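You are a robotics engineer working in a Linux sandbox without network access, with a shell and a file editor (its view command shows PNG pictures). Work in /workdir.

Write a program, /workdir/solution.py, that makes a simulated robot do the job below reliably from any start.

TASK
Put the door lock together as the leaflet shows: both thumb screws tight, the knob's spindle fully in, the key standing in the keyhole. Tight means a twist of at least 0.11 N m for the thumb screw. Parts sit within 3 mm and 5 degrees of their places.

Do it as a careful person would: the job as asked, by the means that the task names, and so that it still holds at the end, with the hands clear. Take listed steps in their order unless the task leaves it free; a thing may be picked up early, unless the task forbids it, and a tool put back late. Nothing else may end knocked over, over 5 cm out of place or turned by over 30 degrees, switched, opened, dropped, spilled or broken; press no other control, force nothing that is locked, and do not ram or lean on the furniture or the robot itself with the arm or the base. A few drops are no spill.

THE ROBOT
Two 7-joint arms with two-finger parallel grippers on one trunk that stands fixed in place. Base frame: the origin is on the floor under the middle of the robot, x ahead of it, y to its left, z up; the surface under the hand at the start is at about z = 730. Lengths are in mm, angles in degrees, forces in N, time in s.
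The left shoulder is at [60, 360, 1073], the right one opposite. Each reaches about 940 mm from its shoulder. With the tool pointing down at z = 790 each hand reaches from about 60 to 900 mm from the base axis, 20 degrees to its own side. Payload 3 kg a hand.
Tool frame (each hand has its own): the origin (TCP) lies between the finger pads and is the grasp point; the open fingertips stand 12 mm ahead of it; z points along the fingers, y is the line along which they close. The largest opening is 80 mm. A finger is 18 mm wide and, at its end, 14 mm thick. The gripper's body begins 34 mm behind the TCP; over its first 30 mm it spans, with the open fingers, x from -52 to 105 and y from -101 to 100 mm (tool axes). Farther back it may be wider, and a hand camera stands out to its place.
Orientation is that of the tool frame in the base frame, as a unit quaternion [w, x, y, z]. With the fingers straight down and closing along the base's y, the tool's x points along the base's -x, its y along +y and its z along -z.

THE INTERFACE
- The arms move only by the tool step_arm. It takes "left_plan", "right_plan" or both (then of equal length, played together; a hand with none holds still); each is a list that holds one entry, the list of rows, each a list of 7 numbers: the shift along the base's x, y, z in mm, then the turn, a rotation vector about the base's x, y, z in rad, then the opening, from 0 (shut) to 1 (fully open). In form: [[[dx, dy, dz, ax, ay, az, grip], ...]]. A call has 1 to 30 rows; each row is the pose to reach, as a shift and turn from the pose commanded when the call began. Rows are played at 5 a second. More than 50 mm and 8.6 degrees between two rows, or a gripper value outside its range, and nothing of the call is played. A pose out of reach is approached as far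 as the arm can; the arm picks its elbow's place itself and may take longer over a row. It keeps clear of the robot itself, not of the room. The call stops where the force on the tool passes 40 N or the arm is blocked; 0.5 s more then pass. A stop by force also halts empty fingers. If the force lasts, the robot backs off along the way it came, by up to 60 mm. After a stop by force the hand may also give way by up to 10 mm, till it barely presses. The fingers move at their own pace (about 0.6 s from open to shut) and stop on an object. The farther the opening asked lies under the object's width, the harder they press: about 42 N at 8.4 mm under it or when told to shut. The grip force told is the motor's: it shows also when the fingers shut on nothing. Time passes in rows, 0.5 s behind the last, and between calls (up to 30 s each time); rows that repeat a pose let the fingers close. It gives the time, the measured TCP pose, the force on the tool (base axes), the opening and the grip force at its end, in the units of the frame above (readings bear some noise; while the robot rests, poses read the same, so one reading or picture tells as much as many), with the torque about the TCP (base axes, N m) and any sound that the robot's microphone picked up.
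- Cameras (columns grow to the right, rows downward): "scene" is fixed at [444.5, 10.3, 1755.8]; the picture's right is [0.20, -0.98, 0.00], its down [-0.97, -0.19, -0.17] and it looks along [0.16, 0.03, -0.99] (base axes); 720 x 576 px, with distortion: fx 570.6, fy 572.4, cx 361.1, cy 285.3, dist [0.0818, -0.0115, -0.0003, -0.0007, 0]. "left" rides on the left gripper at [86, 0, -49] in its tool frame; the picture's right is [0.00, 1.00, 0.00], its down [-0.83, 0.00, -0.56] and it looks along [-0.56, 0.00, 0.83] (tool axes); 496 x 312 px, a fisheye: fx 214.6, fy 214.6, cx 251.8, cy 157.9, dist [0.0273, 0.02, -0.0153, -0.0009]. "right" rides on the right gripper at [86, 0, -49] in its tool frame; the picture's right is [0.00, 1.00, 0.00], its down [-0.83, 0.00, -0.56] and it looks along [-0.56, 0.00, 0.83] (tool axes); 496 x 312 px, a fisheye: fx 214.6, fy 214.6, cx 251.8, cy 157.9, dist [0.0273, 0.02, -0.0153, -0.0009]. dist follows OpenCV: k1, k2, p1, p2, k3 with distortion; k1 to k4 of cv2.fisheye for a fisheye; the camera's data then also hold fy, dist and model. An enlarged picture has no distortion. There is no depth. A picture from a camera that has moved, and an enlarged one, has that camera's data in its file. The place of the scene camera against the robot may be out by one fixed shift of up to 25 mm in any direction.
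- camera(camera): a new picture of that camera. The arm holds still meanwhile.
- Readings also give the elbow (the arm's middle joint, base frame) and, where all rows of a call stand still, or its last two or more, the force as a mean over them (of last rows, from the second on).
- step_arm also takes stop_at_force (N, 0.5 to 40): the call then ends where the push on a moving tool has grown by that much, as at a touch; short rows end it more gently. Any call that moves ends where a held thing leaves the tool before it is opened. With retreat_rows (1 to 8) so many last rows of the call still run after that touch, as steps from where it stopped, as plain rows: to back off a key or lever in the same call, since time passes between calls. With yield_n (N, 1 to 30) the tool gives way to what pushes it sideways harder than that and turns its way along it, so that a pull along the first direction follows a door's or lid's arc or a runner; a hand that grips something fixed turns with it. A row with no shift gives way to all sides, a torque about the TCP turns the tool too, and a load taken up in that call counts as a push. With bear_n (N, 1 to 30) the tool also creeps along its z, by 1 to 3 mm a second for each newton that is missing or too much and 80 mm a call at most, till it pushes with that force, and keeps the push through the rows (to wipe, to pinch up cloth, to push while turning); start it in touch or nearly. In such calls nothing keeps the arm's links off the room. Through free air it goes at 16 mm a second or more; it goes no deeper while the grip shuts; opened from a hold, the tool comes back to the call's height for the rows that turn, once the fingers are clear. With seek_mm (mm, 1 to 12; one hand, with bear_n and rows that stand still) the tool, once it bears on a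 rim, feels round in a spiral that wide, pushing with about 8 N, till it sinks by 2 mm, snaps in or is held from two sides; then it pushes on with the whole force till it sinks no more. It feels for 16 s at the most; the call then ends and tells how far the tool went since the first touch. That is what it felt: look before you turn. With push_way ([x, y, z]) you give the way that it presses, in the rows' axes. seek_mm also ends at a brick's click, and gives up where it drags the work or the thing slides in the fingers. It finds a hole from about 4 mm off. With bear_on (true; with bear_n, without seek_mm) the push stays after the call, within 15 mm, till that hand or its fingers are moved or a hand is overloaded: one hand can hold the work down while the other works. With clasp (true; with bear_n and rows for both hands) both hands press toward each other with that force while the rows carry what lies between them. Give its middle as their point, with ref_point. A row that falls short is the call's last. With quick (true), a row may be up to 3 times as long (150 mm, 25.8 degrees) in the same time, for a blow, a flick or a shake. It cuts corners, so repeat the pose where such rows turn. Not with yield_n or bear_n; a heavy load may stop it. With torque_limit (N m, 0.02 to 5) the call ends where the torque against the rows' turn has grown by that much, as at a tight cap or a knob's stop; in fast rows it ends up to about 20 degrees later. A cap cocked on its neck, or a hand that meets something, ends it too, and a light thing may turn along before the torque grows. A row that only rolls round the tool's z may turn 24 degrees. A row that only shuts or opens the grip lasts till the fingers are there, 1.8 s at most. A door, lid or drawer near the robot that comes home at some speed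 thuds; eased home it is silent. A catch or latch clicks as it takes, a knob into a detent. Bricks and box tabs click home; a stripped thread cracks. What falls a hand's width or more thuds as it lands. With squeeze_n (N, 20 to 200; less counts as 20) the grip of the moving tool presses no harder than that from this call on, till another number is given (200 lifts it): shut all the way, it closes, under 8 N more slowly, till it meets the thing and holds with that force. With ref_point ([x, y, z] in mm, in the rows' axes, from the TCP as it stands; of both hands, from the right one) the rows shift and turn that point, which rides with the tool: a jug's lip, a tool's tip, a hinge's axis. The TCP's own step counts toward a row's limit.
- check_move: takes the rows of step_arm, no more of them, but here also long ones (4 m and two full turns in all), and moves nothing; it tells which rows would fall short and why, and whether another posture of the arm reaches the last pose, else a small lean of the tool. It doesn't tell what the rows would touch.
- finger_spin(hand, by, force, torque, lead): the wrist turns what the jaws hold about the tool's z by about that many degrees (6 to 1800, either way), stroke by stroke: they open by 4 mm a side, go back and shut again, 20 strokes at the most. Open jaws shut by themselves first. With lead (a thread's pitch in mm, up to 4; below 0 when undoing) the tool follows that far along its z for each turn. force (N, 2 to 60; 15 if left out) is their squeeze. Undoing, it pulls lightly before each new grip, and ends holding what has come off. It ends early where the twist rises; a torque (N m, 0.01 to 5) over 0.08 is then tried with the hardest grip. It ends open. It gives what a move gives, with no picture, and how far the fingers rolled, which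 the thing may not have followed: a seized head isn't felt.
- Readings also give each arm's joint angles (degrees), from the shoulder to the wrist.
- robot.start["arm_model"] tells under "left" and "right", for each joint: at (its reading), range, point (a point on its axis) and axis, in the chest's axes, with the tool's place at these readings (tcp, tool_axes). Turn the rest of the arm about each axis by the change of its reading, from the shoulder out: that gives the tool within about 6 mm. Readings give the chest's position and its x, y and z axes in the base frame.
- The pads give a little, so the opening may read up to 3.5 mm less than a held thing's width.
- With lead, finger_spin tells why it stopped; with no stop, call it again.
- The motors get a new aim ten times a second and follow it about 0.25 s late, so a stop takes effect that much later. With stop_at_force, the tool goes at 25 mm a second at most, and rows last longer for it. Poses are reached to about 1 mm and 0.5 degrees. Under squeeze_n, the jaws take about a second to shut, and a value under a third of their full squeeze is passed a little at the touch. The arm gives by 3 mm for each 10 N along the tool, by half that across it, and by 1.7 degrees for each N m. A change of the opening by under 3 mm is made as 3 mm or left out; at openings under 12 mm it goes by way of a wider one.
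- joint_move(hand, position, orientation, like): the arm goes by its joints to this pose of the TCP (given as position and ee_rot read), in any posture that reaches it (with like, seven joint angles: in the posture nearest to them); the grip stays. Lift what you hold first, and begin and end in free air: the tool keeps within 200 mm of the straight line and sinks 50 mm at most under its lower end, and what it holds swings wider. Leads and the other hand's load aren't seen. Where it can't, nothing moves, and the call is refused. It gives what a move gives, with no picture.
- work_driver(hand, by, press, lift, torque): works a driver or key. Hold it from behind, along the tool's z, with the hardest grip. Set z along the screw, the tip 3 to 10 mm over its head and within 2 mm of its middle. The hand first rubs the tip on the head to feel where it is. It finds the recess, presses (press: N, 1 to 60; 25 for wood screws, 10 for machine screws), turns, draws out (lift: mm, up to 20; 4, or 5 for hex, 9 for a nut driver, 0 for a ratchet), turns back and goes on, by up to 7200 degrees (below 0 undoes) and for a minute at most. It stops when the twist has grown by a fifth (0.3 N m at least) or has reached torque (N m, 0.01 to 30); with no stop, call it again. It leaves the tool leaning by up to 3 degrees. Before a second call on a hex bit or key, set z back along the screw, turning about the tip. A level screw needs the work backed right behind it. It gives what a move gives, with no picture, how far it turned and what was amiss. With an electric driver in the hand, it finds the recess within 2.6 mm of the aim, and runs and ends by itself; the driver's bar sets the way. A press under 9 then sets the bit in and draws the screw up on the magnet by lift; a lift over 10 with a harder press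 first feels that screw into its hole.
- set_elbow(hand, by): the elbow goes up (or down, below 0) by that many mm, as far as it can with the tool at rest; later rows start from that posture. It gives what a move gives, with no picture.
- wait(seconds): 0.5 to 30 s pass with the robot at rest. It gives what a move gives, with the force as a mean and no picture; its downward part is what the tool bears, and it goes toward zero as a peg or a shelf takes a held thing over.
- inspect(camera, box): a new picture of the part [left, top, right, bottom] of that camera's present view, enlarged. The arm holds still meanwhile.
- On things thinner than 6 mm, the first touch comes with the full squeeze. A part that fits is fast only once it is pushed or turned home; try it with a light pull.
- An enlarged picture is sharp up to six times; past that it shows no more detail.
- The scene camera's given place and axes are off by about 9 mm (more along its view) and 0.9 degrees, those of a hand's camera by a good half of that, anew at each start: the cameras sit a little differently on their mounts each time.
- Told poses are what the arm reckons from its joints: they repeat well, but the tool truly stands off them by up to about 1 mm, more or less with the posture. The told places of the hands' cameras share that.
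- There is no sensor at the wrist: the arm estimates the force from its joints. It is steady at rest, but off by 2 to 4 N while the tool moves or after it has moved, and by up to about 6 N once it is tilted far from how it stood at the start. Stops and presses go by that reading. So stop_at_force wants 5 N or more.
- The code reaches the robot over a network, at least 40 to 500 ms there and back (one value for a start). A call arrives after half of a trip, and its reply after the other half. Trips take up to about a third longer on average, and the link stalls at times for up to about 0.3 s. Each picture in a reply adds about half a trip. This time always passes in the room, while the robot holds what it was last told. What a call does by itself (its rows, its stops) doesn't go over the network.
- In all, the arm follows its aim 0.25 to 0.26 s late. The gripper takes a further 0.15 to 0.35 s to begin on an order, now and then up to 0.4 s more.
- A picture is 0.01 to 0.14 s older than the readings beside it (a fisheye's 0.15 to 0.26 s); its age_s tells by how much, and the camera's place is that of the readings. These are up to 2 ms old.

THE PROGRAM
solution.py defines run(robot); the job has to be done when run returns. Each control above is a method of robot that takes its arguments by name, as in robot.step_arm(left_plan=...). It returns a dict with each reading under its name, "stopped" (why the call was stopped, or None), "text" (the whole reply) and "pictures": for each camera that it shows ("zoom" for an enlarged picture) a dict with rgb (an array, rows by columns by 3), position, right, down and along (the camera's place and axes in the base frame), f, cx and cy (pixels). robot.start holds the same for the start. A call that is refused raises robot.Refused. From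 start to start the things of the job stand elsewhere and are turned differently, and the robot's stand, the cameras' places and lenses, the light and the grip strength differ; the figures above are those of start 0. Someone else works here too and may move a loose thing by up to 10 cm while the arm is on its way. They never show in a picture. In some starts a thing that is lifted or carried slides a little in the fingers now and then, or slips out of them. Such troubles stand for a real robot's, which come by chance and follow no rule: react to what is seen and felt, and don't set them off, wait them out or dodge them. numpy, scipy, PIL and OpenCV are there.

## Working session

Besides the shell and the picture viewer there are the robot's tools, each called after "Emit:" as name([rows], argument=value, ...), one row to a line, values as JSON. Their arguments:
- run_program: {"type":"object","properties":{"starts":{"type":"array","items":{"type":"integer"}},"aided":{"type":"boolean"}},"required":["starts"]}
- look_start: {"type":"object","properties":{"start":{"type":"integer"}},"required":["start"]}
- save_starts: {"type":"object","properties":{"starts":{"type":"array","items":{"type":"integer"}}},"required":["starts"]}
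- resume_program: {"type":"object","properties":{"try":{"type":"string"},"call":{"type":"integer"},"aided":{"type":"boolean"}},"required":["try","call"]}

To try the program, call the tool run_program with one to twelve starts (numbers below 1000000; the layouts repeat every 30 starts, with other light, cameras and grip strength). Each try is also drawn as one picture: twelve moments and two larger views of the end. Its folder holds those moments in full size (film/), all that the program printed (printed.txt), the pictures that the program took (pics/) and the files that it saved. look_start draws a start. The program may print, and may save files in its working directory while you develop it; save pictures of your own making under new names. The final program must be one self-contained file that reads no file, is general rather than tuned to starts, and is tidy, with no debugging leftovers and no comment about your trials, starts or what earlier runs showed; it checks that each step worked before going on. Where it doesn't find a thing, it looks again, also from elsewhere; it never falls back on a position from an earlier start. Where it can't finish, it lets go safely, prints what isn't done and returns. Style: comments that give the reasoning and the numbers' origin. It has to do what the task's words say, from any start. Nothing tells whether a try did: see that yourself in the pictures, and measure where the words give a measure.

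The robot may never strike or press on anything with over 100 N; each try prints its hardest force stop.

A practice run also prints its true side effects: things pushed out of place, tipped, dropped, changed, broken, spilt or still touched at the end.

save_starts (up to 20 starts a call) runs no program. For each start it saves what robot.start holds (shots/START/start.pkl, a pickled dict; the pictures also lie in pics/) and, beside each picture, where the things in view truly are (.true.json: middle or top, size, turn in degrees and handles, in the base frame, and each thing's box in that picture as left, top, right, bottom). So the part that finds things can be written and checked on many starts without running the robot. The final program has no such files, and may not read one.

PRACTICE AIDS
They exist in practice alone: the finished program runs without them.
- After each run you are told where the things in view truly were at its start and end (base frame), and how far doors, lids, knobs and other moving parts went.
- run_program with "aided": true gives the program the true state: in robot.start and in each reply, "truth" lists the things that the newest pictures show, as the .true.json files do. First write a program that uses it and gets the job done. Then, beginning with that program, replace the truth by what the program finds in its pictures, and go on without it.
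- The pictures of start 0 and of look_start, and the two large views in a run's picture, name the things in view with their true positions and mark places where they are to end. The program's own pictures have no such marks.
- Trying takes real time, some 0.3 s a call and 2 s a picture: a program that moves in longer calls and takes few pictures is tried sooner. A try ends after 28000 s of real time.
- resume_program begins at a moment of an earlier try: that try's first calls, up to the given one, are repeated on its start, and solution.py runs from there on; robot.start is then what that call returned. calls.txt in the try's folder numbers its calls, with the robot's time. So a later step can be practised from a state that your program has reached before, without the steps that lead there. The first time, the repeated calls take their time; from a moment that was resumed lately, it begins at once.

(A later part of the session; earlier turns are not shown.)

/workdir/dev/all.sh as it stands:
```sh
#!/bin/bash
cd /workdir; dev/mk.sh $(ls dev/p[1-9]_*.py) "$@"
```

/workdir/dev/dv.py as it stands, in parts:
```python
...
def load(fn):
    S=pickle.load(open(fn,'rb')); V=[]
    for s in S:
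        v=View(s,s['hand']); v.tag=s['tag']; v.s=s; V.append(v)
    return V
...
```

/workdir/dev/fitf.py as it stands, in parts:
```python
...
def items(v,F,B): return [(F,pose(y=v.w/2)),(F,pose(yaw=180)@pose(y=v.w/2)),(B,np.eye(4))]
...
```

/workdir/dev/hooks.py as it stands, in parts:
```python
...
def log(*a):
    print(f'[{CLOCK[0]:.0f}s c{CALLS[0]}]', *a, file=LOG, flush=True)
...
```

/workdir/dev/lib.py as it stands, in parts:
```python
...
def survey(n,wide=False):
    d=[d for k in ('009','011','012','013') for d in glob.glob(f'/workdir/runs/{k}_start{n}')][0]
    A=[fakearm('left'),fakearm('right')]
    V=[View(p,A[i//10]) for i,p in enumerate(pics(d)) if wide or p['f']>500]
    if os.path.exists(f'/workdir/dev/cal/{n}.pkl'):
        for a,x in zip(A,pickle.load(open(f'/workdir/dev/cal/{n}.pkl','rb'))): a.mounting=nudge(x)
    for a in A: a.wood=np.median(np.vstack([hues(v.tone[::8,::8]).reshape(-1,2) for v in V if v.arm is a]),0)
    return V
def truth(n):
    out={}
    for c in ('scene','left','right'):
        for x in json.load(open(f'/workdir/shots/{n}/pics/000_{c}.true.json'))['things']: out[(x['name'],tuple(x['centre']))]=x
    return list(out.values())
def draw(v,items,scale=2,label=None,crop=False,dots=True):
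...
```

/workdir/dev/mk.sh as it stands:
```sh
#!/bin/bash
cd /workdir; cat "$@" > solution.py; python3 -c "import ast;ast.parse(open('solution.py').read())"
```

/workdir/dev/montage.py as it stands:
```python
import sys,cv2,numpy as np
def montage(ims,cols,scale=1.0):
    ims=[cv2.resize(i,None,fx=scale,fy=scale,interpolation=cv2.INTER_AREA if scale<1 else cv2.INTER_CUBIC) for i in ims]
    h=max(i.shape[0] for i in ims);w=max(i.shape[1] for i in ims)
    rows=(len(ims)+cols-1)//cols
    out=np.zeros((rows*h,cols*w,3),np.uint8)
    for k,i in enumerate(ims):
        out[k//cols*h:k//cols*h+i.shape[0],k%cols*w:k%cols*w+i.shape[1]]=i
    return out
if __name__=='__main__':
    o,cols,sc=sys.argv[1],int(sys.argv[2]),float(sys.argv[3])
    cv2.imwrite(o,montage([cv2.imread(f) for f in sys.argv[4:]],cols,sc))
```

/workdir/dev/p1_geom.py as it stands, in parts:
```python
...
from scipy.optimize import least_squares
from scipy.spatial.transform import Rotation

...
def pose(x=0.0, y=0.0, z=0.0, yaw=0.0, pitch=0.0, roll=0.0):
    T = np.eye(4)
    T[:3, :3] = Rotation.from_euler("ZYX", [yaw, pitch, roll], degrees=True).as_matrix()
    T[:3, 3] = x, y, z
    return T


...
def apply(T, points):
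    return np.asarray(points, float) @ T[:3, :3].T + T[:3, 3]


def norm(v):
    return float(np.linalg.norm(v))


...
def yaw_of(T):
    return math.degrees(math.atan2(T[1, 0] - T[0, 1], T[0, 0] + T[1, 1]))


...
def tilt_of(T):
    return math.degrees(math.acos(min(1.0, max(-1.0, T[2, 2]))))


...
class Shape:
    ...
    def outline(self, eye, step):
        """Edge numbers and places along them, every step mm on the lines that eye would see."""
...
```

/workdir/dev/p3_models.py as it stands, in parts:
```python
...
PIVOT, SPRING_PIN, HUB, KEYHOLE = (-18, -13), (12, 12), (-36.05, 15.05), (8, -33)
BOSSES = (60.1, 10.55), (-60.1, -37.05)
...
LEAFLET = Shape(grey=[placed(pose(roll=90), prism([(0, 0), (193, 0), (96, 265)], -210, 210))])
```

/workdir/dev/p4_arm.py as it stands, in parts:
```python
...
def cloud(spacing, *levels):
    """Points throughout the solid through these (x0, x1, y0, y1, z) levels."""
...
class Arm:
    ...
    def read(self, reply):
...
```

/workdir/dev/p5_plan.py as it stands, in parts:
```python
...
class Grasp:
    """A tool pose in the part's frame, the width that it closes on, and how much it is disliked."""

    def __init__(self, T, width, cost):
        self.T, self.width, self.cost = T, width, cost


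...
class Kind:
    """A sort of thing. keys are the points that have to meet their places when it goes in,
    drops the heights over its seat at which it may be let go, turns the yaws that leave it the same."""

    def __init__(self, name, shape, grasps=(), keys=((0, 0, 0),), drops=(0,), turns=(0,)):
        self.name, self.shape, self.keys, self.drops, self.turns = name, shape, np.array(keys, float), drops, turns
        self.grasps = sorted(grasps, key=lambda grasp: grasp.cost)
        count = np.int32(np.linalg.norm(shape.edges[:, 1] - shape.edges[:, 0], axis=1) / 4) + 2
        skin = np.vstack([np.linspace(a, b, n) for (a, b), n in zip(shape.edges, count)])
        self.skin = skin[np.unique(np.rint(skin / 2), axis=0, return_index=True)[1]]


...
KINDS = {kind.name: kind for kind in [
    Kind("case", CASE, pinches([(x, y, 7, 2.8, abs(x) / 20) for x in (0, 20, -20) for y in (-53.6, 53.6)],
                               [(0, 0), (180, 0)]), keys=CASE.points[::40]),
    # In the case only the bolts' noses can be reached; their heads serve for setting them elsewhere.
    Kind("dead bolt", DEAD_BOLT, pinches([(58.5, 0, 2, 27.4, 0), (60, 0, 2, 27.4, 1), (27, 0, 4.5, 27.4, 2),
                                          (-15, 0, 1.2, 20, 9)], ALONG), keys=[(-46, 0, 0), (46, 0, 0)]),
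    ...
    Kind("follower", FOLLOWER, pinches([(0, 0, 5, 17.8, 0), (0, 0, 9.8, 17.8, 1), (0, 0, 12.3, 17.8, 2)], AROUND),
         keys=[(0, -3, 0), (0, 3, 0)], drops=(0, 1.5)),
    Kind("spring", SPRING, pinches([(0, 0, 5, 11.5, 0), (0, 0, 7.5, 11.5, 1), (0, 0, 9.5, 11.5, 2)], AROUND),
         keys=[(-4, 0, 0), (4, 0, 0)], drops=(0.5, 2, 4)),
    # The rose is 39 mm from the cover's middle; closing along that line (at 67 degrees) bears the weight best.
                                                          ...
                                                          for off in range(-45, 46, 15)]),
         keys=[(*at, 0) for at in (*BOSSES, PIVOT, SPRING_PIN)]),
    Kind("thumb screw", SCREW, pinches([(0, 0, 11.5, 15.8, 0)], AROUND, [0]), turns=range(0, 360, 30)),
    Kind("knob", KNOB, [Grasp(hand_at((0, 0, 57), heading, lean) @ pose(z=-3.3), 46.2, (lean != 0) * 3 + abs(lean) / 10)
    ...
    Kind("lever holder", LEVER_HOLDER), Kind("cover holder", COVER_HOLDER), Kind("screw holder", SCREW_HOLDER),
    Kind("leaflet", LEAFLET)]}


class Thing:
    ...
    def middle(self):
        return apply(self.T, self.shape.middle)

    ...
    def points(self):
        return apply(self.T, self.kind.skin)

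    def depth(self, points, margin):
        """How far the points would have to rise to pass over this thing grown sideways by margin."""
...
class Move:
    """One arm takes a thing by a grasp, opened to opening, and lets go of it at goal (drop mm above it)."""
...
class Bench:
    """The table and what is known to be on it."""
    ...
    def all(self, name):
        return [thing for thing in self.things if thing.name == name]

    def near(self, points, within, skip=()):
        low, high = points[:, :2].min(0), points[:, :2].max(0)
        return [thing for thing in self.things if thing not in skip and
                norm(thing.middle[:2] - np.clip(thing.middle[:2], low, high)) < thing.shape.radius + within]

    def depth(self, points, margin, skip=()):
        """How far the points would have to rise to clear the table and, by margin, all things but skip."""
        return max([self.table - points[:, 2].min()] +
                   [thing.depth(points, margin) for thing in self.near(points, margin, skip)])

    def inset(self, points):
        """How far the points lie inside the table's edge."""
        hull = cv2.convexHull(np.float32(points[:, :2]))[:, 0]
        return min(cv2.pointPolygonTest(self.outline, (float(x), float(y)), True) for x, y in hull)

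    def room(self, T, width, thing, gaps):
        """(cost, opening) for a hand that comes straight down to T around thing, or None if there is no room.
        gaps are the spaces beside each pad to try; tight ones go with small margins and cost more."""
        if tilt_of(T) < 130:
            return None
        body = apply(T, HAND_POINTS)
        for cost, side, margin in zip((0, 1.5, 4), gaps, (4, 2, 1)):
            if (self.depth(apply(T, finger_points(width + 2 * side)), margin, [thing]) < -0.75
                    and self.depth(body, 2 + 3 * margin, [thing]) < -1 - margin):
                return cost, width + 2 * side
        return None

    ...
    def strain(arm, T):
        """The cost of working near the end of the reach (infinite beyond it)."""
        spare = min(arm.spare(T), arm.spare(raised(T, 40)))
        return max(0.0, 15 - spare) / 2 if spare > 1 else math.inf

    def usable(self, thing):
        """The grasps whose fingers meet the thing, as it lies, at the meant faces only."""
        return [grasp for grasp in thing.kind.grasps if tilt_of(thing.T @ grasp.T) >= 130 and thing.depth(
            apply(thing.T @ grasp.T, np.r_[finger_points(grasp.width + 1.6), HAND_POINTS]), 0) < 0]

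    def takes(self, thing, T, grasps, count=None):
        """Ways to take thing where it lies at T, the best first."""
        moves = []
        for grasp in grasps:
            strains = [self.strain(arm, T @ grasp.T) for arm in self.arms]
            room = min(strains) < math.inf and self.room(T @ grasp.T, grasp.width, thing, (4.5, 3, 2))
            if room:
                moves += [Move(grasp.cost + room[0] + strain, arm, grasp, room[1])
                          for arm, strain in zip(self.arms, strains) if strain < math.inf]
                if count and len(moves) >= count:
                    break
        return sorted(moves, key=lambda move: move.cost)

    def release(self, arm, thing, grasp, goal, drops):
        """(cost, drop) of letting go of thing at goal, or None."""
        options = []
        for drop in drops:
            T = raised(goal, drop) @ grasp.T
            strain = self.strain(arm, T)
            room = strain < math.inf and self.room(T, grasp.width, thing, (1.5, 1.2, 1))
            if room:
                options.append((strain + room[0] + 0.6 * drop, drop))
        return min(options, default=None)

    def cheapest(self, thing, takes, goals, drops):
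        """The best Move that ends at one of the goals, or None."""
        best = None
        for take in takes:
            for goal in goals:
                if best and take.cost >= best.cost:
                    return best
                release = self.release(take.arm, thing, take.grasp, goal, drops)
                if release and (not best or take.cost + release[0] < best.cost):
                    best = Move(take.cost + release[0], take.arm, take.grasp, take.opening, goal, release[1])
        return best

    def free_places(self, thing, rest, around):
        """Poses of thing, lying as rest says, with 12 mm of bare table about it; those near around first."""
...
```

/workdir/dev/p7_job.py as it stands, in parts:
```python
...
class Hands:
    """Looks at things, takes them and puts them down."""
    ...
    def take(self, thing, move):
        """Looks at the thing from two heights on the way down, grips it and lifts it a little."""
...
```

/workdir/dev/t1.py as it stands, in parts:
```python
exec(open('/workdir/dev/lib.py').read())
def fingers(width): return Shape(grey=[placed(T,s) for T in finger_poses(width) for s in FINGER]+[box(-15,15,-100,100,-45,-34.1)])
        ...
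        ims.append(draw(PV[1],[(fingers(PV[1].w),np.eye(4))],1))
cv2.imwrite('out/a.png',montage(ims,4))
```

```bash
cd /workdir && cut -c1-130 runs/016_start0/log.txt
```

```text
[0s c0] == dead bolt left cost 2.5 grasp [60.  0. 14.] (array([ 0., -0.,  0.]), 0.0) 36.4 0 0.2
[6s c3]   fit 1 dead bolt  n363 s0.85 d [ 0.68 -0.19 -0.19 -0.01  0.   -0.15] sd [0.09 0.18 0.43 0.28 0.29 0.14]
[8s c5]   fit 2 dead bolt  n764 s0.71 d [-0.13 -0.12 -0.28 -0.03  0.   -0.1 ] sd [0.09 0.13 0.26 0.25 0.29 0.16]
[15s c9] width 27.7
[18s c12]   fit 3 dead bolt hand n384 s0.82 d [ 0.2   0.08  0.2   0.02 -0.   -0.32] sd [0.34 0.19 0.26 0.51 0.41 0.16]
[18s c12]   fit 4 dead bolt hand n385 s0.82 d [ 0.37  0.11  0.18 -0.03  0.1  -0.35] sd [0.32 0.21 0.28 0.84 0.47 0.19]
[18s c12]   fit 5 case  n470 s0.79 d [ 0.34 -0.35 -0.13  0.02  0.01  0.11] sd [0.14 0.19 0.23 0.14 0.14 0.14]
[20s c15]   fit 6 dead bolt hand n386 s0.81 d [-0.02  0.04  0.1  -0.01  0.09 -0.02] sd [0.35 0.19 0.27 0.52 0.42 0.16]
[20s c15]   fit 7 dead bolt hand n391 s0.80 d [ 0.11  0.08  0.09 -0.01  0.23 -0.05] sd [0.25 0.21 0.29 0.85 0.47 0.19]
[20s c15]   fit 8 case  n497 s0.75 d [ 0.22  0.45  0.16  0.01 -0.    0.05] sd [0.13 0.18 0.16 0.09 0.1  0.15]
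[24s c18]   fit 9 dead bolt hand n387 s0.82 d [-0.03  0.01  0.07 -0.02  0.    0.01] sd [0.36 0.19 0.26 0.52 0.4  0.17]
[24s c18]   fit 10 dead bolt hand n389 s0.86 d [ 0.63  0.07 -0.27  0.18 -0.69 -0.02] sd [0.42 0.2  0.33 0.81 0.4  0.18]
[24s c18]   fit 11 case  n667 s0.77 d [-0.08 -0.08  0.21 -0.    0.   -0.04] sd [0.14 0.17 0.12 0.09 0.09 0.15]
[24s c18] insert (None, array([0.23, 0.21, 0.44, 0.26, 0.38, 0.12])) [-0.3 -0.5  1.8]
[28s c21]   fit 12 case  n510 s0.80 d [-0.01  0.13 -0.16  0.01  0.   -0.04] sd [0.14 0.17 0.17 0.09 0.1  0.15]
[28s c22]   fit 13 dead bolt  n359 s0.87 d [ 0.16  0.28 -0.22  0.03 -0.02  0.15] sd [0.12 0.27 0.43 0.5  0.7  0.17]
[28s c22] seated [-0.21  0.25 -0.22  0.03  0.02  0.15]
[28s c22] == lever left cost 2.1115054528516453 grasp [47.   0.  10.5] (array([ 0., -0.,  0.]), 0.0) 30.8 2.5 0.1
[32s c24]   fit 14 lever  n351 s0.82 d [ 0.85 -0.05  0.11 -0.   -0.   -0.08] sd [0.29 0.1  0.54 0.3  0.28 0.3 ]
[34s c26]   fit 15 lever  n882 s0.80 d [-0.01 -0.11 -0.73  0.01  0.06 -0.03] sd [0.23 0.07 0.33 0.29 0.27 0.19]
[42s c30] width 20.7
[46s c33]   fit 16 lever hand n502 s0.90 d [ 0.04  0.03 -0.15 -0.03 -0.44 -0.09] sd [0.38 0.16 0.28 0.55 0.43 0.31]
[46s c33]   fit 17 lever hand n502 s0.91 d [ 0.42  0.06 -0.43 -0.14 -0.18 -0.16] sd [0.66 0.17 0.48 1.   0.62 0.31]
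[46s c33]   fit 18 case  n863 s0.82 d [0.24 0.1  0.14 0.02 0.01 0.02] sd [0.12 0.13 0.19 0.13 0.14 0.11]
[48s c36]   fit 19 lever hand n498 s0.85 d [ 0.03  0.02  0.02  0.02  0.07 -0.2 ] sd [0.37 0.15 0.28 0.57 0.43 0.29]
[48s c36]   fit 20 lever hand n497 s0.85 d [ 0.06  0.04 -0.01  0.04  0.08 -0.24] sd [0.67 0.17 0.49 1.11 0.64 0.3 ]
[48s c36]   fit 21 case  n396 s0.75 d [-0.17  0.08 -0.26  0.    0.01 -0.01] sd [0.15 0.14 0.18 0.1  0.1  0.14]
[52s c39]   fit 22 lever hand n500 s0.87 d [ 0.03  0.03 -0.08 -0.03  0.    0.04] sd [0.37 0.15 0.27 0.55 0.41 0.26]
[52s c39]   fit 23 lever hand n520 s0.89 d [ 0.42  0.09 -0.37 -0.17  0.32 -0.04] sd [0.67 0.14 0.49 0.97 0.63 0.26]
[52s c39]   fit 24 case  n471 s0.78 d [-0.08 -0.16 -0.05  0.   -0.   -0.04] sd [0.15 0.13 0.13 0.09 0.09 0.14]
[52s c39] insert (None, array([ 0.01,  0.01,  2.77,  0.17,  0.06, -0.12])) [-0.4 -0.1  1.1]
[55s c42]   fit 25 case  n608 s0.80 d [-0.03  0.03 -0.01  0.01  0.   -0.01] sd [0.12 0.12 0.16 0.09 0.1  0.12]
[55s c43]   fit 26 lever  n537 s0.88 d [-0.13  0.16  0.19 -0.13 -0.02 -0.66] sd [0.18 0.39 0.61 0.63 0.84 0.26]
[55s c43] seated [-0.19  0.25  0.13 -0.03 -0.13 -0.66]
[55s c43] == lever left cost 6.0 grasp [45.71  0.   12.42] (array([  0., -15.,   0.]), 0.0) 30.8 2.5 0.1
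[59s c45]   fit 27 lever  n328 s0.82 d [ 1.24  0.88 -0.13  0.    0.03  0.04] sd [0.3  0.12 0.5  0.3  0.27 0.31]
[61s c47]   fit 28 lever  n925 s0.87 d [-0.03 -0.11  0.04  0.   -0.    0.12] sd [0.2  0.07 0.24 0.29 0.21 0.19]
[68s c51] width 20.9
[73s c54]   fit 29 lever hand n579 s0.86 d [-0.03 -0.01 -0.09 -0.14  0.02 -0.5 ] sd [0.41 0.17 0.29 0.54 0.25 0.32]
[73s c54]   fit 30 lever hand n584 s0.88 d [ 0.29  0.02 -0.32 -0.63  0.12 -0.38] sd [0.76 0.19 0.53 0.92 0.35 0.38]
[73s c54]   fit 31 case  n511 s0.76 d [ 0.13 -0.18  0.09  0.03  0.01  0.09] sd [0.17 0.16 0.24 0.13 0.14 0.16]
[75s c57]   fit 32 lever hand n580 s0.86 d [ 0.03  0.05 -0.01 -0.08 -0.06 -0.  ] sd [0.41 0.16 0.29 0.54 0.27 0.33]
[75s c57]   fit 33 lever hand n579 s0.88 d [ 0.36  0.09 -0.27 -0.57  0.11  0.13] sd [0.77 0.18 0.54 0.91 0.36 0.36]
[75s c57]   fit 34 case  n407 s0.70 d [-0.1   0.03  0.03  0.01  0.01 -0.06] sd [0.17 0.15 0.17 0.09 0.09 0.16]
[78s c60]   fit 35 lever hand n580 s0.82 d [ 0.03  0.01 -0.04 -0.09 -0.04 -0.02] sd [0.41 0.16 0.29 0.54 0.28 0.31]
[78s c60]   fit 36 lever hand n582 s0.84 d [ 0.57  0.01 -0.43 -0.59  0.13  0.15] sd [0.81 0.18 0.56 0.88 0.39 0.37]
[78s c60]   fit 37 case  n403 s0.68 d [ 0.07 -0.16 -0.02  0.01  0.01  0.02] sd [0.18 0.14 0.14 0.09 0.09 0.17]
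[78s c60] insert (None, array([ 0.3 ,  0.58,  3.5 ,  0.01,  0.09, -0.15])) [-0.5  0.8  2.6]
[82s c63]   fit 38 case  n419 s0.73 d [-0.19  0.03 -0.12  0.01  0.   -0.05] sd [0.17 0.16 0.2  0.09 0.1  0.16]
[82s c64]   fit 39 lever  n548 s0.89 d [ 0.76  0.11  0.49 -0.28 -0.06  0.19] sd [0.2  0.52 0.5  0.5  0.76 0.24]
[82s c64] seated [ 0.2   0.66  0.36 -0.05 -0.28  0.19]
[82s c64] == latch bolt left cost 6.746643615953246 grasp [34.5  0.  13.5] (array([ 0., -0.,  0.]), 0.0) 31.0 0 0.2
[89s c66]   fit 40 latch bolt  n261 s0.83 d [ 1.    0.16 -0.03  0.    0.01 -0.42] sd [0.13 0.29 0.62 0.27 0.29 0.18]
[91s c68]   fit 41 latch bolt  n657 s0.78 d [-0.02 -0.03  0.11  0.02 -0.01 -0.04] sd [0.11 0.25 0.48 0.27 0.29 0.14]
[98s c72] width 21.8
[106s c76]   fit 42 latch bolt hand n320 s0.80 d [ 0.15 -0.02  0.04 -0.03 -0.6  -0.11] sd [0.39 0.19 0.33 0.56 0.72 0.22]
[106s c76]   fit 43 latch bolt hand n322 s0.85 d [-0.04 -0.08 -0.15  0.29 -1.57  0.09] sd [0.54 0.2  0.44 0.93 0.68 0.19]
[106s c76]   fit 44 case  n594 s0.74 d [ 0.14  0.36  0.09 -0.    0.01 -0.02] sd [0.15 0.16 0.23 0.14 0.14 0.14]
[108s c79]   fit 45 latch bolt hand n323 s0.81 d [ 0.04  0.11 -0.04  0.02  0.6  -0.13] sd [0.41 0.18 0.31 0.55 0.67 0.17]
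[108s c79]   fit 46 latch bolt hand n324 s0.84 d [ 0.5   0.19 -0.14 -0.03  1.2  -0.26] sd [0.68 0.22 0.49 1.   0.73 0.21]
[108s c79]   fit 47 case  n469 s0.71 d [-0.08 -0.02 -0.32  0.   -0.01 -0.05] sd [0.14 0.16 0.17 0.09 0.1  0.15]
[113s c83]   fit 48 latch bolt hand n323 s0.84 d [-0.02 -0.02  0.    0.02 -0.03 -0.12] sd [0.4  0.19 0.31 0.55 0.7  0.19]
[113s c83]   fit 49 latch bolt hand n326 s0.86 d [-0.28 -0.04  0.2   0.08  0.21 -0.12] sd [0.69 0.22 0.48 0.93 0.68 0.21]
[113s c83]   fit 50 case  n579 s0.62 d [ 0.16 -0.08  0.33 -0.02  0.01  0.03] sd [0.15 0.17 0.19 0.1  0.1  0.17]
[113s c83] insert (None, array([ 0.03, -0.25,  0.76,  0.36,  0.03,  0.03])) [-0.1  0.3  0.5]
[117s c86]   fit 51 case  n610 s0.77 d [-0.16  0.12 -0.   -0.    0.   -0.05] sd [0.13 0.15 0.16 0.09 0.09 0.14]
[117s c87]   fit 52 latch bolt  n307 s0.81 d [-0.11 -0.23  0.23 -0.11  0.02  0.08] sd [0.23 0.51 0.7  0.74 0.84 0.19]
[117s c87] seated [ 0.18 -0.15  0.29 -0.06 -0.09  0.08]
[117s c87] == follower left cost 2.0 grasp [-0.  -0.  24.3] (array([ 0., -0.,  0.]), 29.999999999999996) 26.8 0 0.5
[122s c89]   fit 53 follower  n291 s0.81 d [ 1.2  -0.75  0.05 -0.   -0.02 -0.43] sd [0.34 0.12 0.63 0.29 0.29 0.93]
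[124s c91]   fit 54 follower  n704 s0.68 d [-0.05  0.28  0.19 -0.01 -0.02  0.01] sd [0.27 0.12 0.34 0.28 0.29 0.68]
[132s c95] width 16.6
[139s c99]   fit 55 follower hand n334 s0.89 d [-0.12  0.07 -0.11 -0.07  0.18 -0.09] sd [0.39 0.14 0.27 0.5  0.76 0.91]
[139s c99]   fit 56 follower hand n333 s0.90 d [-0.19  0.05 -0.13 -0.25  0.72 -0.19] sd [0.69 0.2  0.48 0.85 0.89 1.5 ]
[139s c99]   fit 57 case  n802 s0.80 d [-0.07 -0.12 -0.02 -0.03  0.    0.14] sd [0.15 0.17 0.22 0.12 0.14 0.13]
[141s c102]   fit 58 follower hand n334 s0.88 d [-0.02 -0.01  0.06 -0.06 -0.22  0.02] sd [0.4  0.13 0.27 0.48 0.76 0.91]
[141s c102]   fit 59 follower hand n337 s0.88 d [-0.1  -0.03  0.15 -0.16 -0.53 -0.09] sd [0.69 0.18 0.47 0.81 0.91 1.48]
[141s c102]   fit 60 case  n589 s0.77 d [ 0.03 -0.24  0.18 -0.    0.01 -0.04] sd [0.14 0.16 0.15 0.08 0.09 0.12]
[144s c103]   ! step_arm {'stop_at_force': 6} t: 143.7 | left_position: [725.7, 174.7, 757.5] | left_ee_rot: [-0.001, 0.325, 0.946
[144s c105]   fit 61 follower hand n332 s0.82 d [ 0.01 -0.04  0.   -0.06 -0.26  0.17] sd [0.42 0.14 0.28 0.5  0.78 0.92]
[144s c105]   fit 62 follower hand n337 s0.83 d [ 0.26 -0.03 -0.12 -0.12 -0.59  0.47] sd [0.85 0.19 0.57 0.87 0.94 1.57]
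[144s c105]   fit 63 case  n572 s0.76 d [-0.02  0.19 -0.2  -0.    0.   -0.04] sd [0.15 0.17 0.14 0.08 0.09 0.13]
[144s c105] insert ("stopped in row 6 (left hand): the force on the tool changed by as much as was asked; the commanded pose now l
[148s c108]   fit 64 case  n681 s0.78 d [ 0.05 -0.38  0.24 -0.01  0.    0.06] sd [0.14 0.16 0.18 0.08 0.09 0.12]
[148s c109]   fit 65 follower  n355 s0.90 d [ 0.24  0.15  0.07 -0.   -0.03 -0.04] sd [0.46 0.38 0.55 0.74 0.71 1.02]
[148s c109] seated [-0.05  0.29  0.06  0.03 -0.02 -0.04]
[148s c109] == spring left cost 6.8 grasp [ 1.29  0.   23.42] (array([ 0., 15.,  0.]), 0.0) 20.5 0.5 0.7
[156s c112]   fit 66 spring  n290 s0.70 d [ 1.12 -0.3  -0.03 -0.01  0.01  0.36] sd [0.27 0.18 0.69 0.29 0.3  0.32]
[157s c114]   fit 67 spring  n632 s0.71 d [-0.12  0.11 -0.45 -0.    0.02 -1.26] sd [0.29 0.2  0.68 0.29 0.29 0.25]
[164s c118] width 11.9
[173s c122]   fit 68 spring hand n243 s0.68 d [ 0.22  0.09  0.25 -0.    0.01 -0.07] sd [0.46 0.16 0.32 0.51 1.01 0.76]
[173s c122]   fit 69 spring hand n245 s0.71 d [-0.09  0.23  2.29 -0.27 -8.98 -0.32] sd [1.48 0.23 1.   0.83 1.76 1.37]
[173s c122]   fit 70 case  n883 s0.80 d [-0.04  0.41 -0.25  0.   -0.   -0.06] sd [0.1  0.13 0.22 0.13 0.15 0.11]
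[175s c125]   fit 71 spring hand n252 s0.61 d [-0.    0.09  0.03 -0.08 -0.12  0.14] sd [0.46 0.16 0.32 0.54 1.04 0.98]
[175s c125]   fit 72 spring hand n258 s0.74 d [-0.3   0.03  1.67 -0.21 -9.73  0.71] sd [1.31 0.24 0.86 0.81 1.61 1.04]
[175s c125]   fit 73 case  n855 s0.78 d [-0.17  0.11  0.4  -0.01 -0.    0.04] sd [0.1  0.13 0.16 0.09 0.1  0.11]
[179s c127]   ! step_arm {'stop_at_force': 6} t: 179.2 | left_position: [742.4, 126.0, 777.3] | left_ee_rot: [-0.178, 0.539, 0.814
[179s c129]   fit 74 spring hand n224 s0.68 d [-0.14  0.05 -0.09 -0.1  -0.26  0.06] sd [0.48 0.17 0.34 0.49 1.05 0.84]
[179s c129]   fit 75 spring hand n258 s0.70 d [ 0.33 -0.1   1.86 -0.18 -8.19  0.06] sd [1.56 0.28 1.02 0.8  1.57 1.19]
[179s c129]   fit 76 case  n790 s0.80 d [ 0.39  0.04  0.12 -0.01 -0.01  0.01] sd [0.11 0.12 0.16 0.09 0.1  0.11]
[179s c129] insert ("stopped in row 6 (left hand): the force on the tool changed by as much as was asked; the commanded pose now l
[183s c132]   fit 77 case  n893 s0.82 d [-0.26 -0.01 -0.11  0.   -0.    0.  ] sd [0.1  0.12 0.19 0.1  0.1  0.11]
[183s c133]   fit 78 spring  n272 s0.12 d [-1.55 -1.49  0.39  0.06  0.08  1.41] sd [0.38 0.53 0.93 0.98 0.96 1.38]
[183s c133] seated [ 0.  0. -0.  0.  0.  0.]
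```

```bash
cd /workdir
python3 - <<'E'
import re
p='/workdir/dev/p5_plan.py'; s=open(p).read()
s=s.replace('''    """A tool pose in the part's frame, the width that it closes on, and how much it is disliked."""

    def __init__(self, T, width, cost):
        self.T, self.width, self.cost = T, width, cost
''','''    """A tool pose in the part's frame, the width that it closes on, and how much it is disliked."""

    def __init__(self, T, width, cost=0.0):
        self.T, self.width, self.cost, self.leans = T, width, cost, tilt_of(T) < 175
''')
s=s.replace('''    drops the heights over its seat at which it may be let go, turns the yaws that leave it the same."""

    def __init__(self, name, shape, grasps=(), keys=((0, 0, 0),), drops=(0,), turns=(0,)):
        self.name, self.shape, self.keys, self.drops, self.turns = name, shape, np.array(keys, float), drops, turns
''','''    drops the heights over its seat at which it may be let go, turns the yaws that leave it the same.
    axis is where the upright cylinder stands by which it is held: the pads' grooves pull that straight."""

    def __init__(self, name, shape, grasps=(), keys=((0, 0, 0),), drops=(0,), turns=(0,), axis=None):
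        self.name, self.shape, self.keys, self.drops, self.turns = name, shape, np.array(keys, float), drops, turns
        self.axis = axis
''')
s=s.replace("drops=(0, 1.5)),","drops=(0, 1.5), axis=(0, 0)),").replace("drops=(0.5, 2, 4)),","drops=(0.5, 2, 4), axis=(0, 0)),")
s=s.replace("for at in (*BOSSES, PIVOT, SPRING_PIN)]),","for at in (*BOSSES, PIVOT, SPRING_PIN)], axis=HUB),")
s=s.replace("turns=range(0, 360, 30)),","turns=range(0, 360, 30),\n         axis=(0, 0)),")
s=s.rstrip('\n')+'''

    def detour(self, thing, takes, around, onward):
        """The best Move to a free place on the table. onward(T) tells the cost of going on from there."""
        rests = [np.eye(4)] if tilt_of(thing.T) < 25 else [np.eye(4), pose(z=-self.table) @ thing.T]
        best = None
        for rest in rests:
            found = 0
            for T in itertools.islice(self.free_places(thing, rest, around), 400):
                later = onward(T) + norm(T[:2, 3] - around[:2]) / 100
                if later < (best.cost if best else math.inf):
                    move = self.cheapest(thing, takes[:16], [T], (0.5, 2.5))
                    if move and (not best or move.cost + later < best.cost):
                        best, move.cost = move, move.cost + later
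                found += best is not None
                if found > 40:
                    break
        return best

    def route(self, thing, seats, takes=None):
        """(move, whether it ends at one of the seats): the way there, or else to a place for a better hold."""
        grasps = [grasp for grasp in thing.kind.grasps if not (grasp.leans and thing.kind.axis)]
        takes = self.takes(thing, thing.T, self.usable(thing)) if takes is None else takes
        direct = self.cheapest(thing, [take for take in takes if not (take.grasp.leans and thing.kind.axis)],
                               seats, thing.kind.drops)
        if (direct and direct.cost < 9) or thing.name in ("thumb screw", "key"):
            return direct, True
        endings = []
        for grasp, arm in itertools.product(grasps, self.arms):
            ending = len(endings) < 24 and self.cheapest(thing, [Move(grasp.cost, arm, grasp, 0)], seats, thing.kind.drops)
            endings += [ending] if ending else []
        endings.sort(key=lambda ending: ending.cost)

        def onward(T):
            least = math.inf
            for ending in endings:
                cost = ending.cost + self.strain(ending.arm, T @ ending.grasp.T)
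                room = cost < least and self.room(T @ ending.grasp.T, ending.grasp.width, thing, (4.5, 3, 2))
                least = min(least, cost + room[0]) if room else least
            return least

        detour = self.detour(thing, takes, (thing.middle + seats[0][:3, 3]) / 2, onward) if endings else None
        if detour and (not direct or detour.cost - takes[0].cost + 5 < direct.cost):
            return detour, False
        return direct, True

    def workplace(self, case):
        """(pose, loose things in the way) for the case: in both arms' reach, with room for the hand about it."""
        floor = cloud(12, (-80, 104, -59, 66, 1), (-80, 104, -59, 66, 1.1))  # the case, and fingers at the noses
        grips = np.array([(*at, 30) for at in (*BOSSES, HUB, KEYHOLE, (87, -13), (87, 34))])
        others = [thing for thing in self.things if thing is not case and thing.seat is None]
        # The palm passes 48 mm over the table and reaches 116 mm from the TCP.
        tall = [(thing, thing.points[thing.points[:, 2] > self.table + 48][::3, :2]) for thing in others]
        places = [case.T] + [pose(x, y, self.table, yaw) for x in range(540, 740, 12)
                             for y in range(-180, 181, 15) for yaw in range(0, 360, 30)]
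        ranked = []
        for T in places:
            spare = min(798 - np.linalg.norm(apply(T, grips)[:, :2] - arm.shoulder[:2], axis=1).max() for arm in self.arms)
            if spare > 0:
                ranked.append((max(0, 30 - spare) / 3 + (T is not case.T) * (4 + norm(T[:2, 3] - case.T[:2, 3]) / 100), T))
        best = (math.inf, None, [])
        for cost, T in sorted(ranked, key=lambda entry: entry[0]):
            if cost >= best[0]:
                break
            cost += max(0, 20 - self.inset(apply(T, floor[:, :] * [0.95, 0.9, 1]))) ** 2 / 20
            cramped = {thing: max(0, 135 - cdist(apply(T, grips)[:, :2], top).min()) / 4 for thing, top in tall if len(top)}
            cost += sum(value for thing, value in cramped.items() if thing.name != "knob")
            if cost < best[0]:
                blocking = [thing for thing in self.near(apply(T, floor), 10, [case])
                            if thing in others and thing.depth(apply(T, floor), 8) > 0]
                blocking += [thing for thing, value in cramped.items() if thing.name == "knob" and value > 3]
                cost += sum(8 if thing.name in LOOSE else math.inf for thing in set(blocking))
                if cost < best[0] and (T is case.T or self.cheapest(case, self.takes(case, case.T, case.kind.grasps, 8)[:8], [T], [0], blocking)):
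                    best = cost, T, list(dict.fromkeys(blocking))
        return best[1:]


'''
s=s.replace('''    Kind("leaflet", LEAFLET)]}
''','''    Kind("leaflet", LEAFLET)]}
LOOSE = "dead bolt", "latch bolt", "follower", "spring", "cover", "knob"  # parts that may be set aside
''')
s=s.replace("def room(self, T, width, thing, gaps):","def room(self, T, width, skip, gaps):").replace("around thing, or None","around skip, or None").replace("margin, [thing]) < -0.75","margin, skip) < -0.75").replace("2 + 3 * margin, [thing])","2 + 3 * margin, skip)")
s=s.replace("grasp.width, thing, (","grasp.width, [thing], (")
s=s.replace("def release(self, arm, thing, grasp, goal, drops):","def release(self, arm, thing, grasp, goal, drops, gone=()):").replace("self.room(T, grasp.width, [thing], (1.5","self.room(T, grasp.width, [thing, *gone], (1.5")
s=s.replace("def cheapest(self, thing, takes, goals, drops):","def cheapest(self, thing, takes, goals, drops, gone=()):").replace("take.grasp, goal, drops)\n","take.grasp, goal, drops, gone)\n")
s=s.replace("self.cheapest(case, self.takes(case, case.T, case.kind.grasps, 8)[:8], [T], [0], blocking)","self.cheapest(case, takes, [T], [0], blocking)").replace("        best = (math.inf, None, [])\n","        best, takes = (math.inf, None, []), self.takes(case, case.T, case.kind.grasps)[:10]\n")
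open(p,'w').write(s)
E
sed -i 's/^from scipy.spatial.transform import Rotation/from scipy.spatial.distance import cdist\n&/' dev/p1_geom.py
cat >> dev/lib.py <<'E'
def true_things(truth):
    names = {'lock case': 'case', 'lock lever': 'lever', 'square-holed follower': 'follower', 'latch spring': 'spring', 'lock cover': 'cover', 'door knob': 'knob', 'iron key': 'key','lock leaflet':'leaflet'}
    out = []
    for t in truth:
        n = names.get(t['name'], t['name'])
        if n not in KINDS: continue
        sh = KINDS[n].shape; z = t['foot_top_z'][0]
        T=pose(*t['centre'][:2], z, t['yaw']) @ pose(*-sh.middle[:2])
        if n=='leaflet': T=pose(*t['centre'][:2], z, t['yaw']+90) @ pose(*-sh.middle[:2])
        if t['tilt']>2:
            if n=='knob': T=pose(*t['centre'], t['yaw'],t['tilt']) @ pose(*-sh.middle)
            else: T=pose(*t['centre'], t['yaw']) @ pose(*-sh.middle)
        out.append(Thing(n,T))
    return out
class FakeRobot:
    def __init__(s,n): s.start=pickle.load(open(f'/workdir/shots/{n}/start.pkl','rb'))
def plot(B,extra=(),scale=0.45):
    im=np.full((int(700*scale),int(1400*scale),3),255,np.uint8)
    px=lambda P:np.int32(np.c_[700-P[:,1],1150-P[:,0]]*scale)
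    if B.outline is not None: cv2.polylines(im,[px(B.outline.reshape(-1,2))],True,(0,150,0))
    for t,c in [(t,(0,0,0)) for t in B.things]+[(t,(0,0,255)) for t in extra]:
        for q in px(t.points): 
            if 0<=q[1]<im.shape[0] and 0<=q[0]<im.shape[1]: im[q[1],q[0]]=c
    return im
E
cat > dev/t2.py <<'E'
exec(open('/workdir/dev/lib.py').read())
ims=[]
for n in map(int,sys.argv[1:]):
    H=Hands(FakeRobot(n)); B=H.bench; B.things=true_things(truth(n)); case=B.all('case')[0]
    edge=570 if n in (4,9,10,13,19,27) else 520
    B.outline=cv2.convexHull(np.float32([[edge,-545],[edge,600],[1100,600],[1100,-545]]))
    t=time.time(); T,block=B.workplace(case)
    print(n,len(B.things),'stay' if T is case.T else None if T is None else (T[:2,3],round(yaw_of(T))),[b.name for b in block],round(time.time()-t,1),flush=True)
    im=plot(B,[Thing('case',T)] if T is not None else []); cv2.putText(im,str(n),(5,20),0,.7,(255,0,0),2); ims.append(im)
cv2.imwrite('out/a.png',montage(ims,3))
E
OMP_NUM_THREADS=1 python3 dev/t2.py $(seq 0 29)
```

```text
0 16 (array([648.,  90.]), -60) [] 0.5
1 16 (array([672.,  45.]), -90) [] 0.4
2 16 (array([660.,  15.]), 90) [] 0.5
3 16 (array([708.,   0.]), -120) [] 0.6
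4 15 (array([684., -30.]), -120) [] 0.5
5 16 (array([636., -75.]), 60) [] 0.4
6 15 (array([660.,  60.]), -90) [] 0.4
7 16 stay [] 0.4
8 16 (array([684.,  15.]), -120) ['latch bolt'] 0.7
9 16 (array([660.,  15.]), 90) ['latch bolt', 'follower'] 0.6
10 15 (array([684.,   0.]), -120) [] 0.3
11 16 (array([648.,  75.]), 120) [] 0.4
12 16 (array([648.,  15.]), 120) [] 0.4
13 15 (array([636., 105.]), -90) [] 0.4
14 16 (array([684.,  15.]), -120) [] 0.3
15 16 (array([660.,  60.]), 120) ['dead bolt'] 0.6
16 16 (array([660.,  30.]), 120) [] 0.4
17 15 (array([684., -30.]), -150) [] 0.4
18 16 (array([636.,  30.]), -30) [] 0.4
19 16 (array([648.,  90.]), -90) ['spring'] 0.6
20 16 (array([648.,  75.]), 120) ['knob'] 0.8
21 15 (array([672.,  30.]), 120) [] 0.3
22 16 (array([672., -45.]), -150) ['dead bolt'] 0.9
23 16 (array([648.,  75.]), -60) [] 0.4
24 16 (array([684.,  15.]), -120) [] 0.4
25 15 (array([624., 120.]), -60) [] 0.4
26 16 (array([672.,  45.]), -90) ['cover'] 0.7
27 15 (array([648.,  30.]), 90) [] 0.4
28 15 (array([636., 120.]), -90) [] 0.6
29 16 (array([672.,  45.]), -90) ['follower'] 0.7
```

View /workdir/out/a.png

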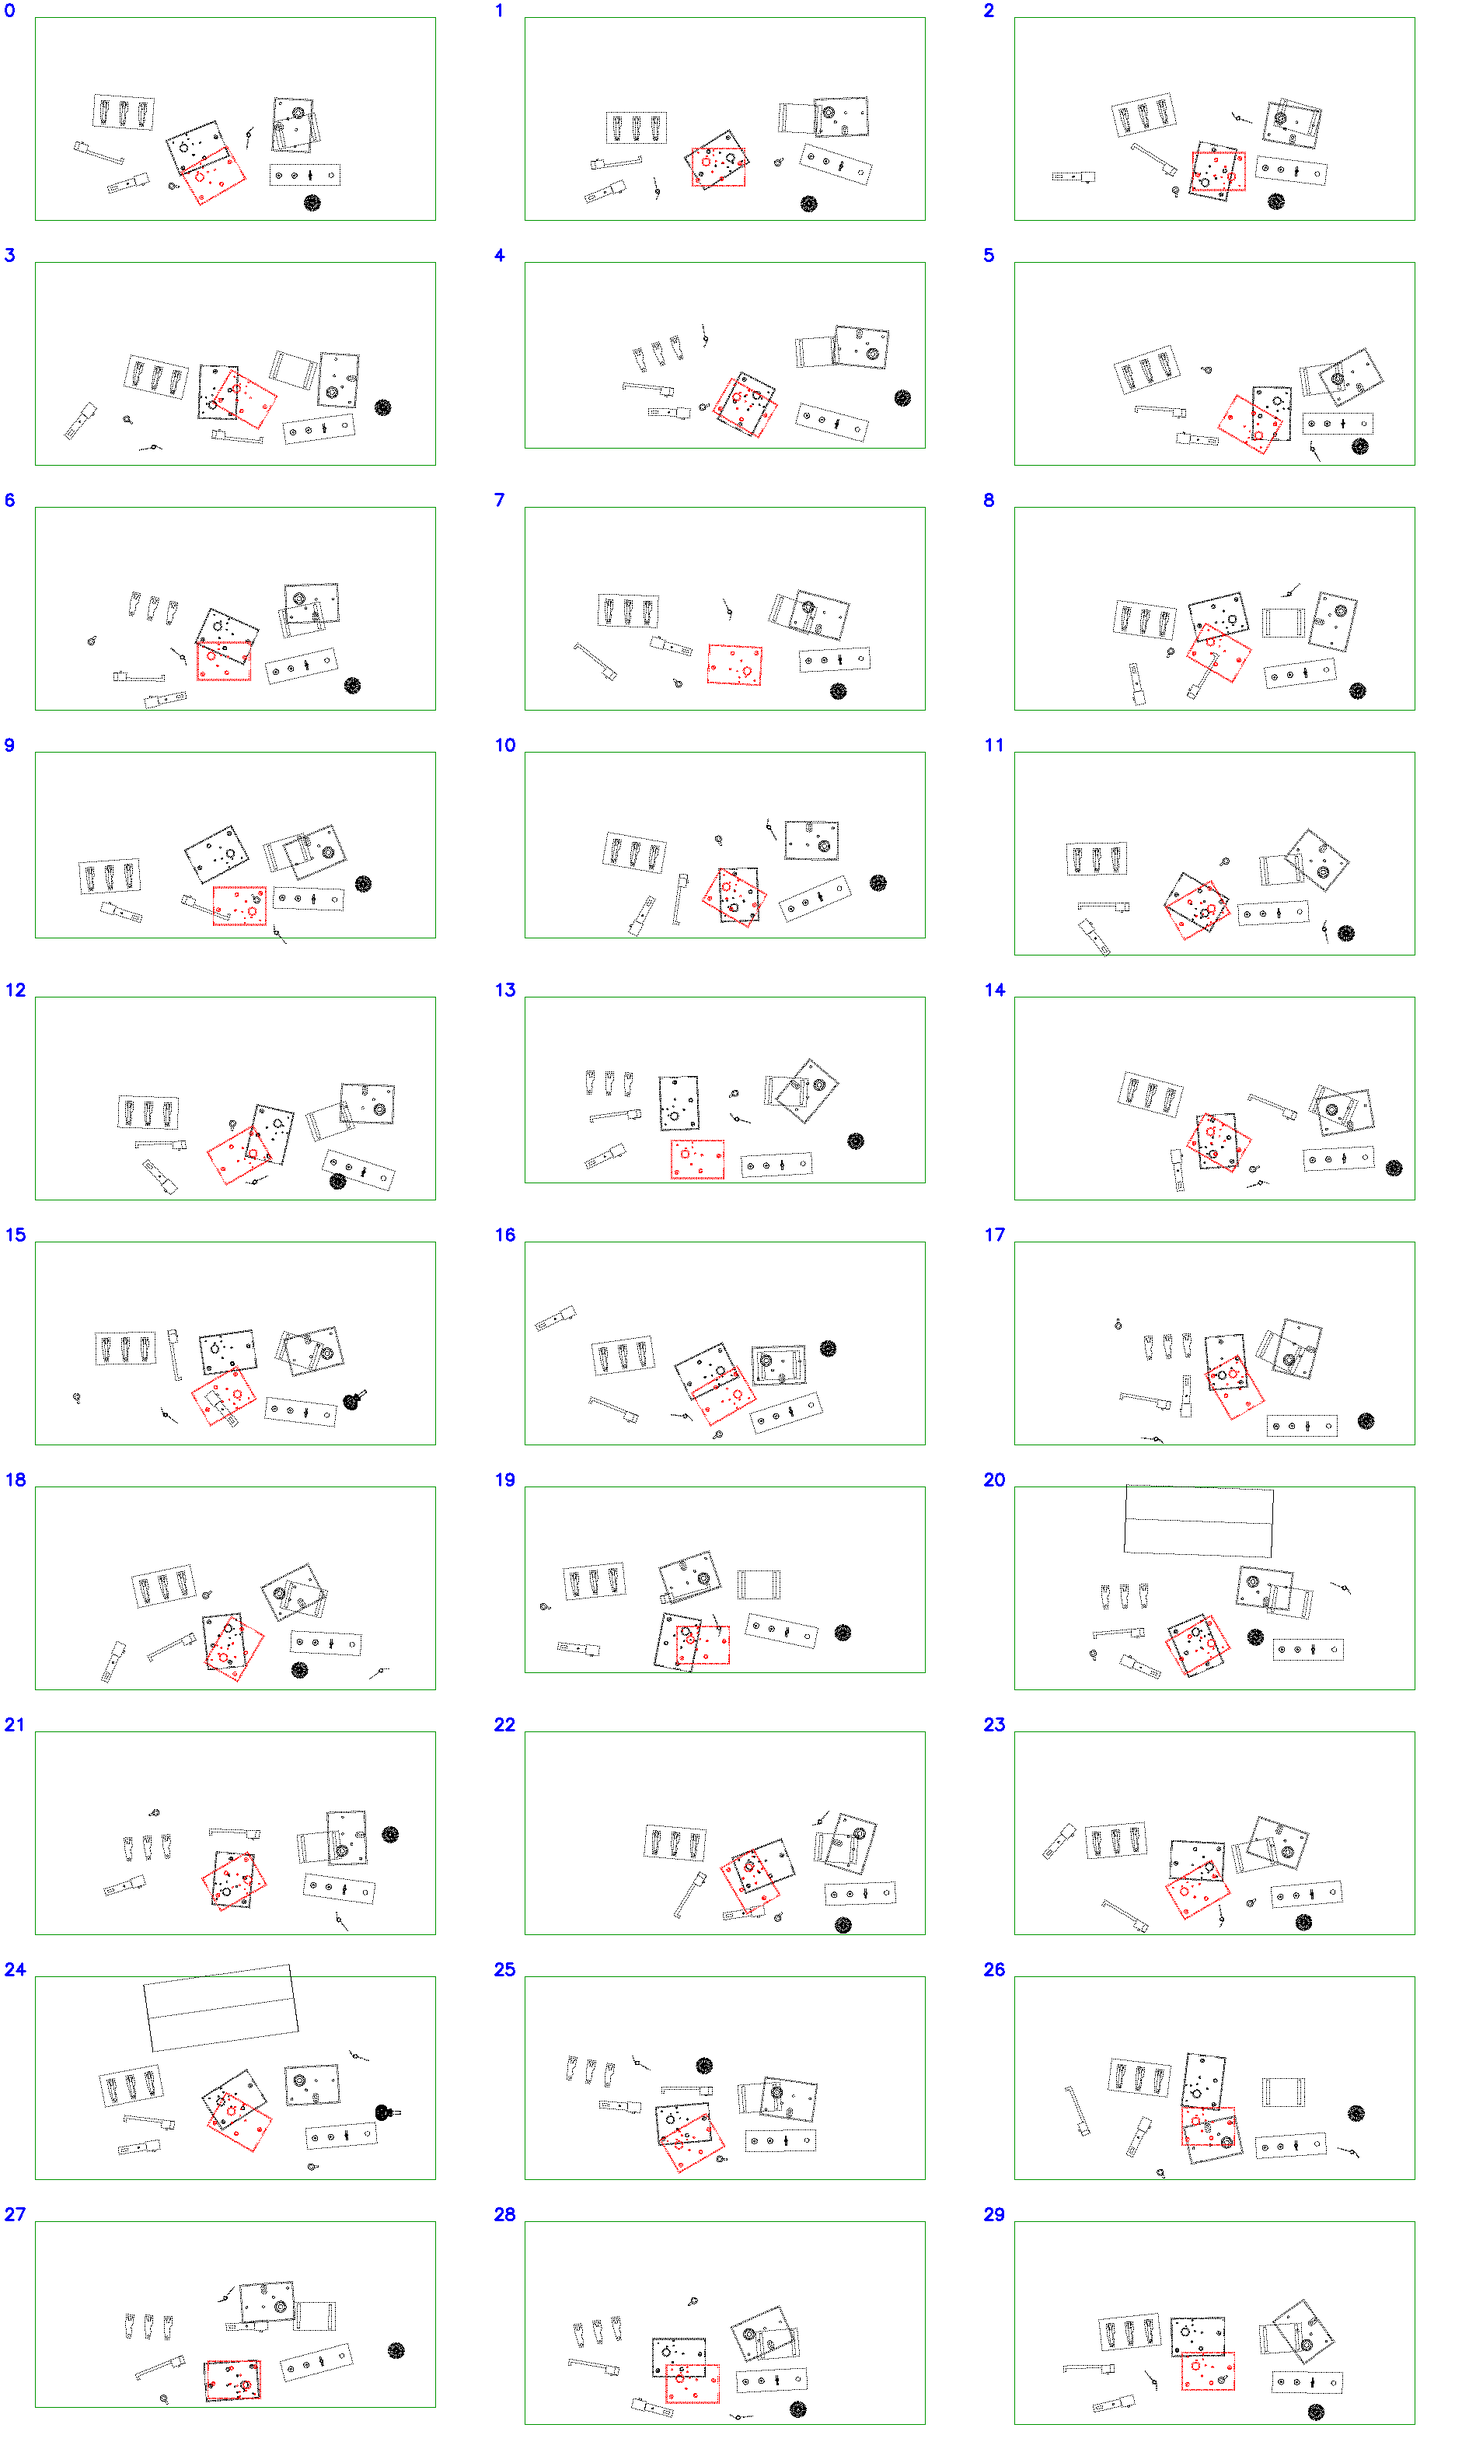

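```bash
cd /workdir
cat > dev/t3.py <<'E'
exec(open('/workdir/dev/lib.py').read())
ims=[]
for n in (20,24):
    V=survey(n,True); L=[t for t in true_things(truth(n)) if t.name=='leaflet'][0]
    for k in (5,15): ims.append(draw(V[k],[(L.shape,L.T)],1.2))
    p=json.load(open(f'shots/{n}/pics/000_left.json')); ims.append(cv2.resize(cv2.imread(f'shots/{n}/pics/000_left.png'),None,fx=1.2,fy=1.2))
cv2.imwrite('out/a.png',montage(ims,3))
E
python3 dev/t3.py
```

```text
(no output)
```

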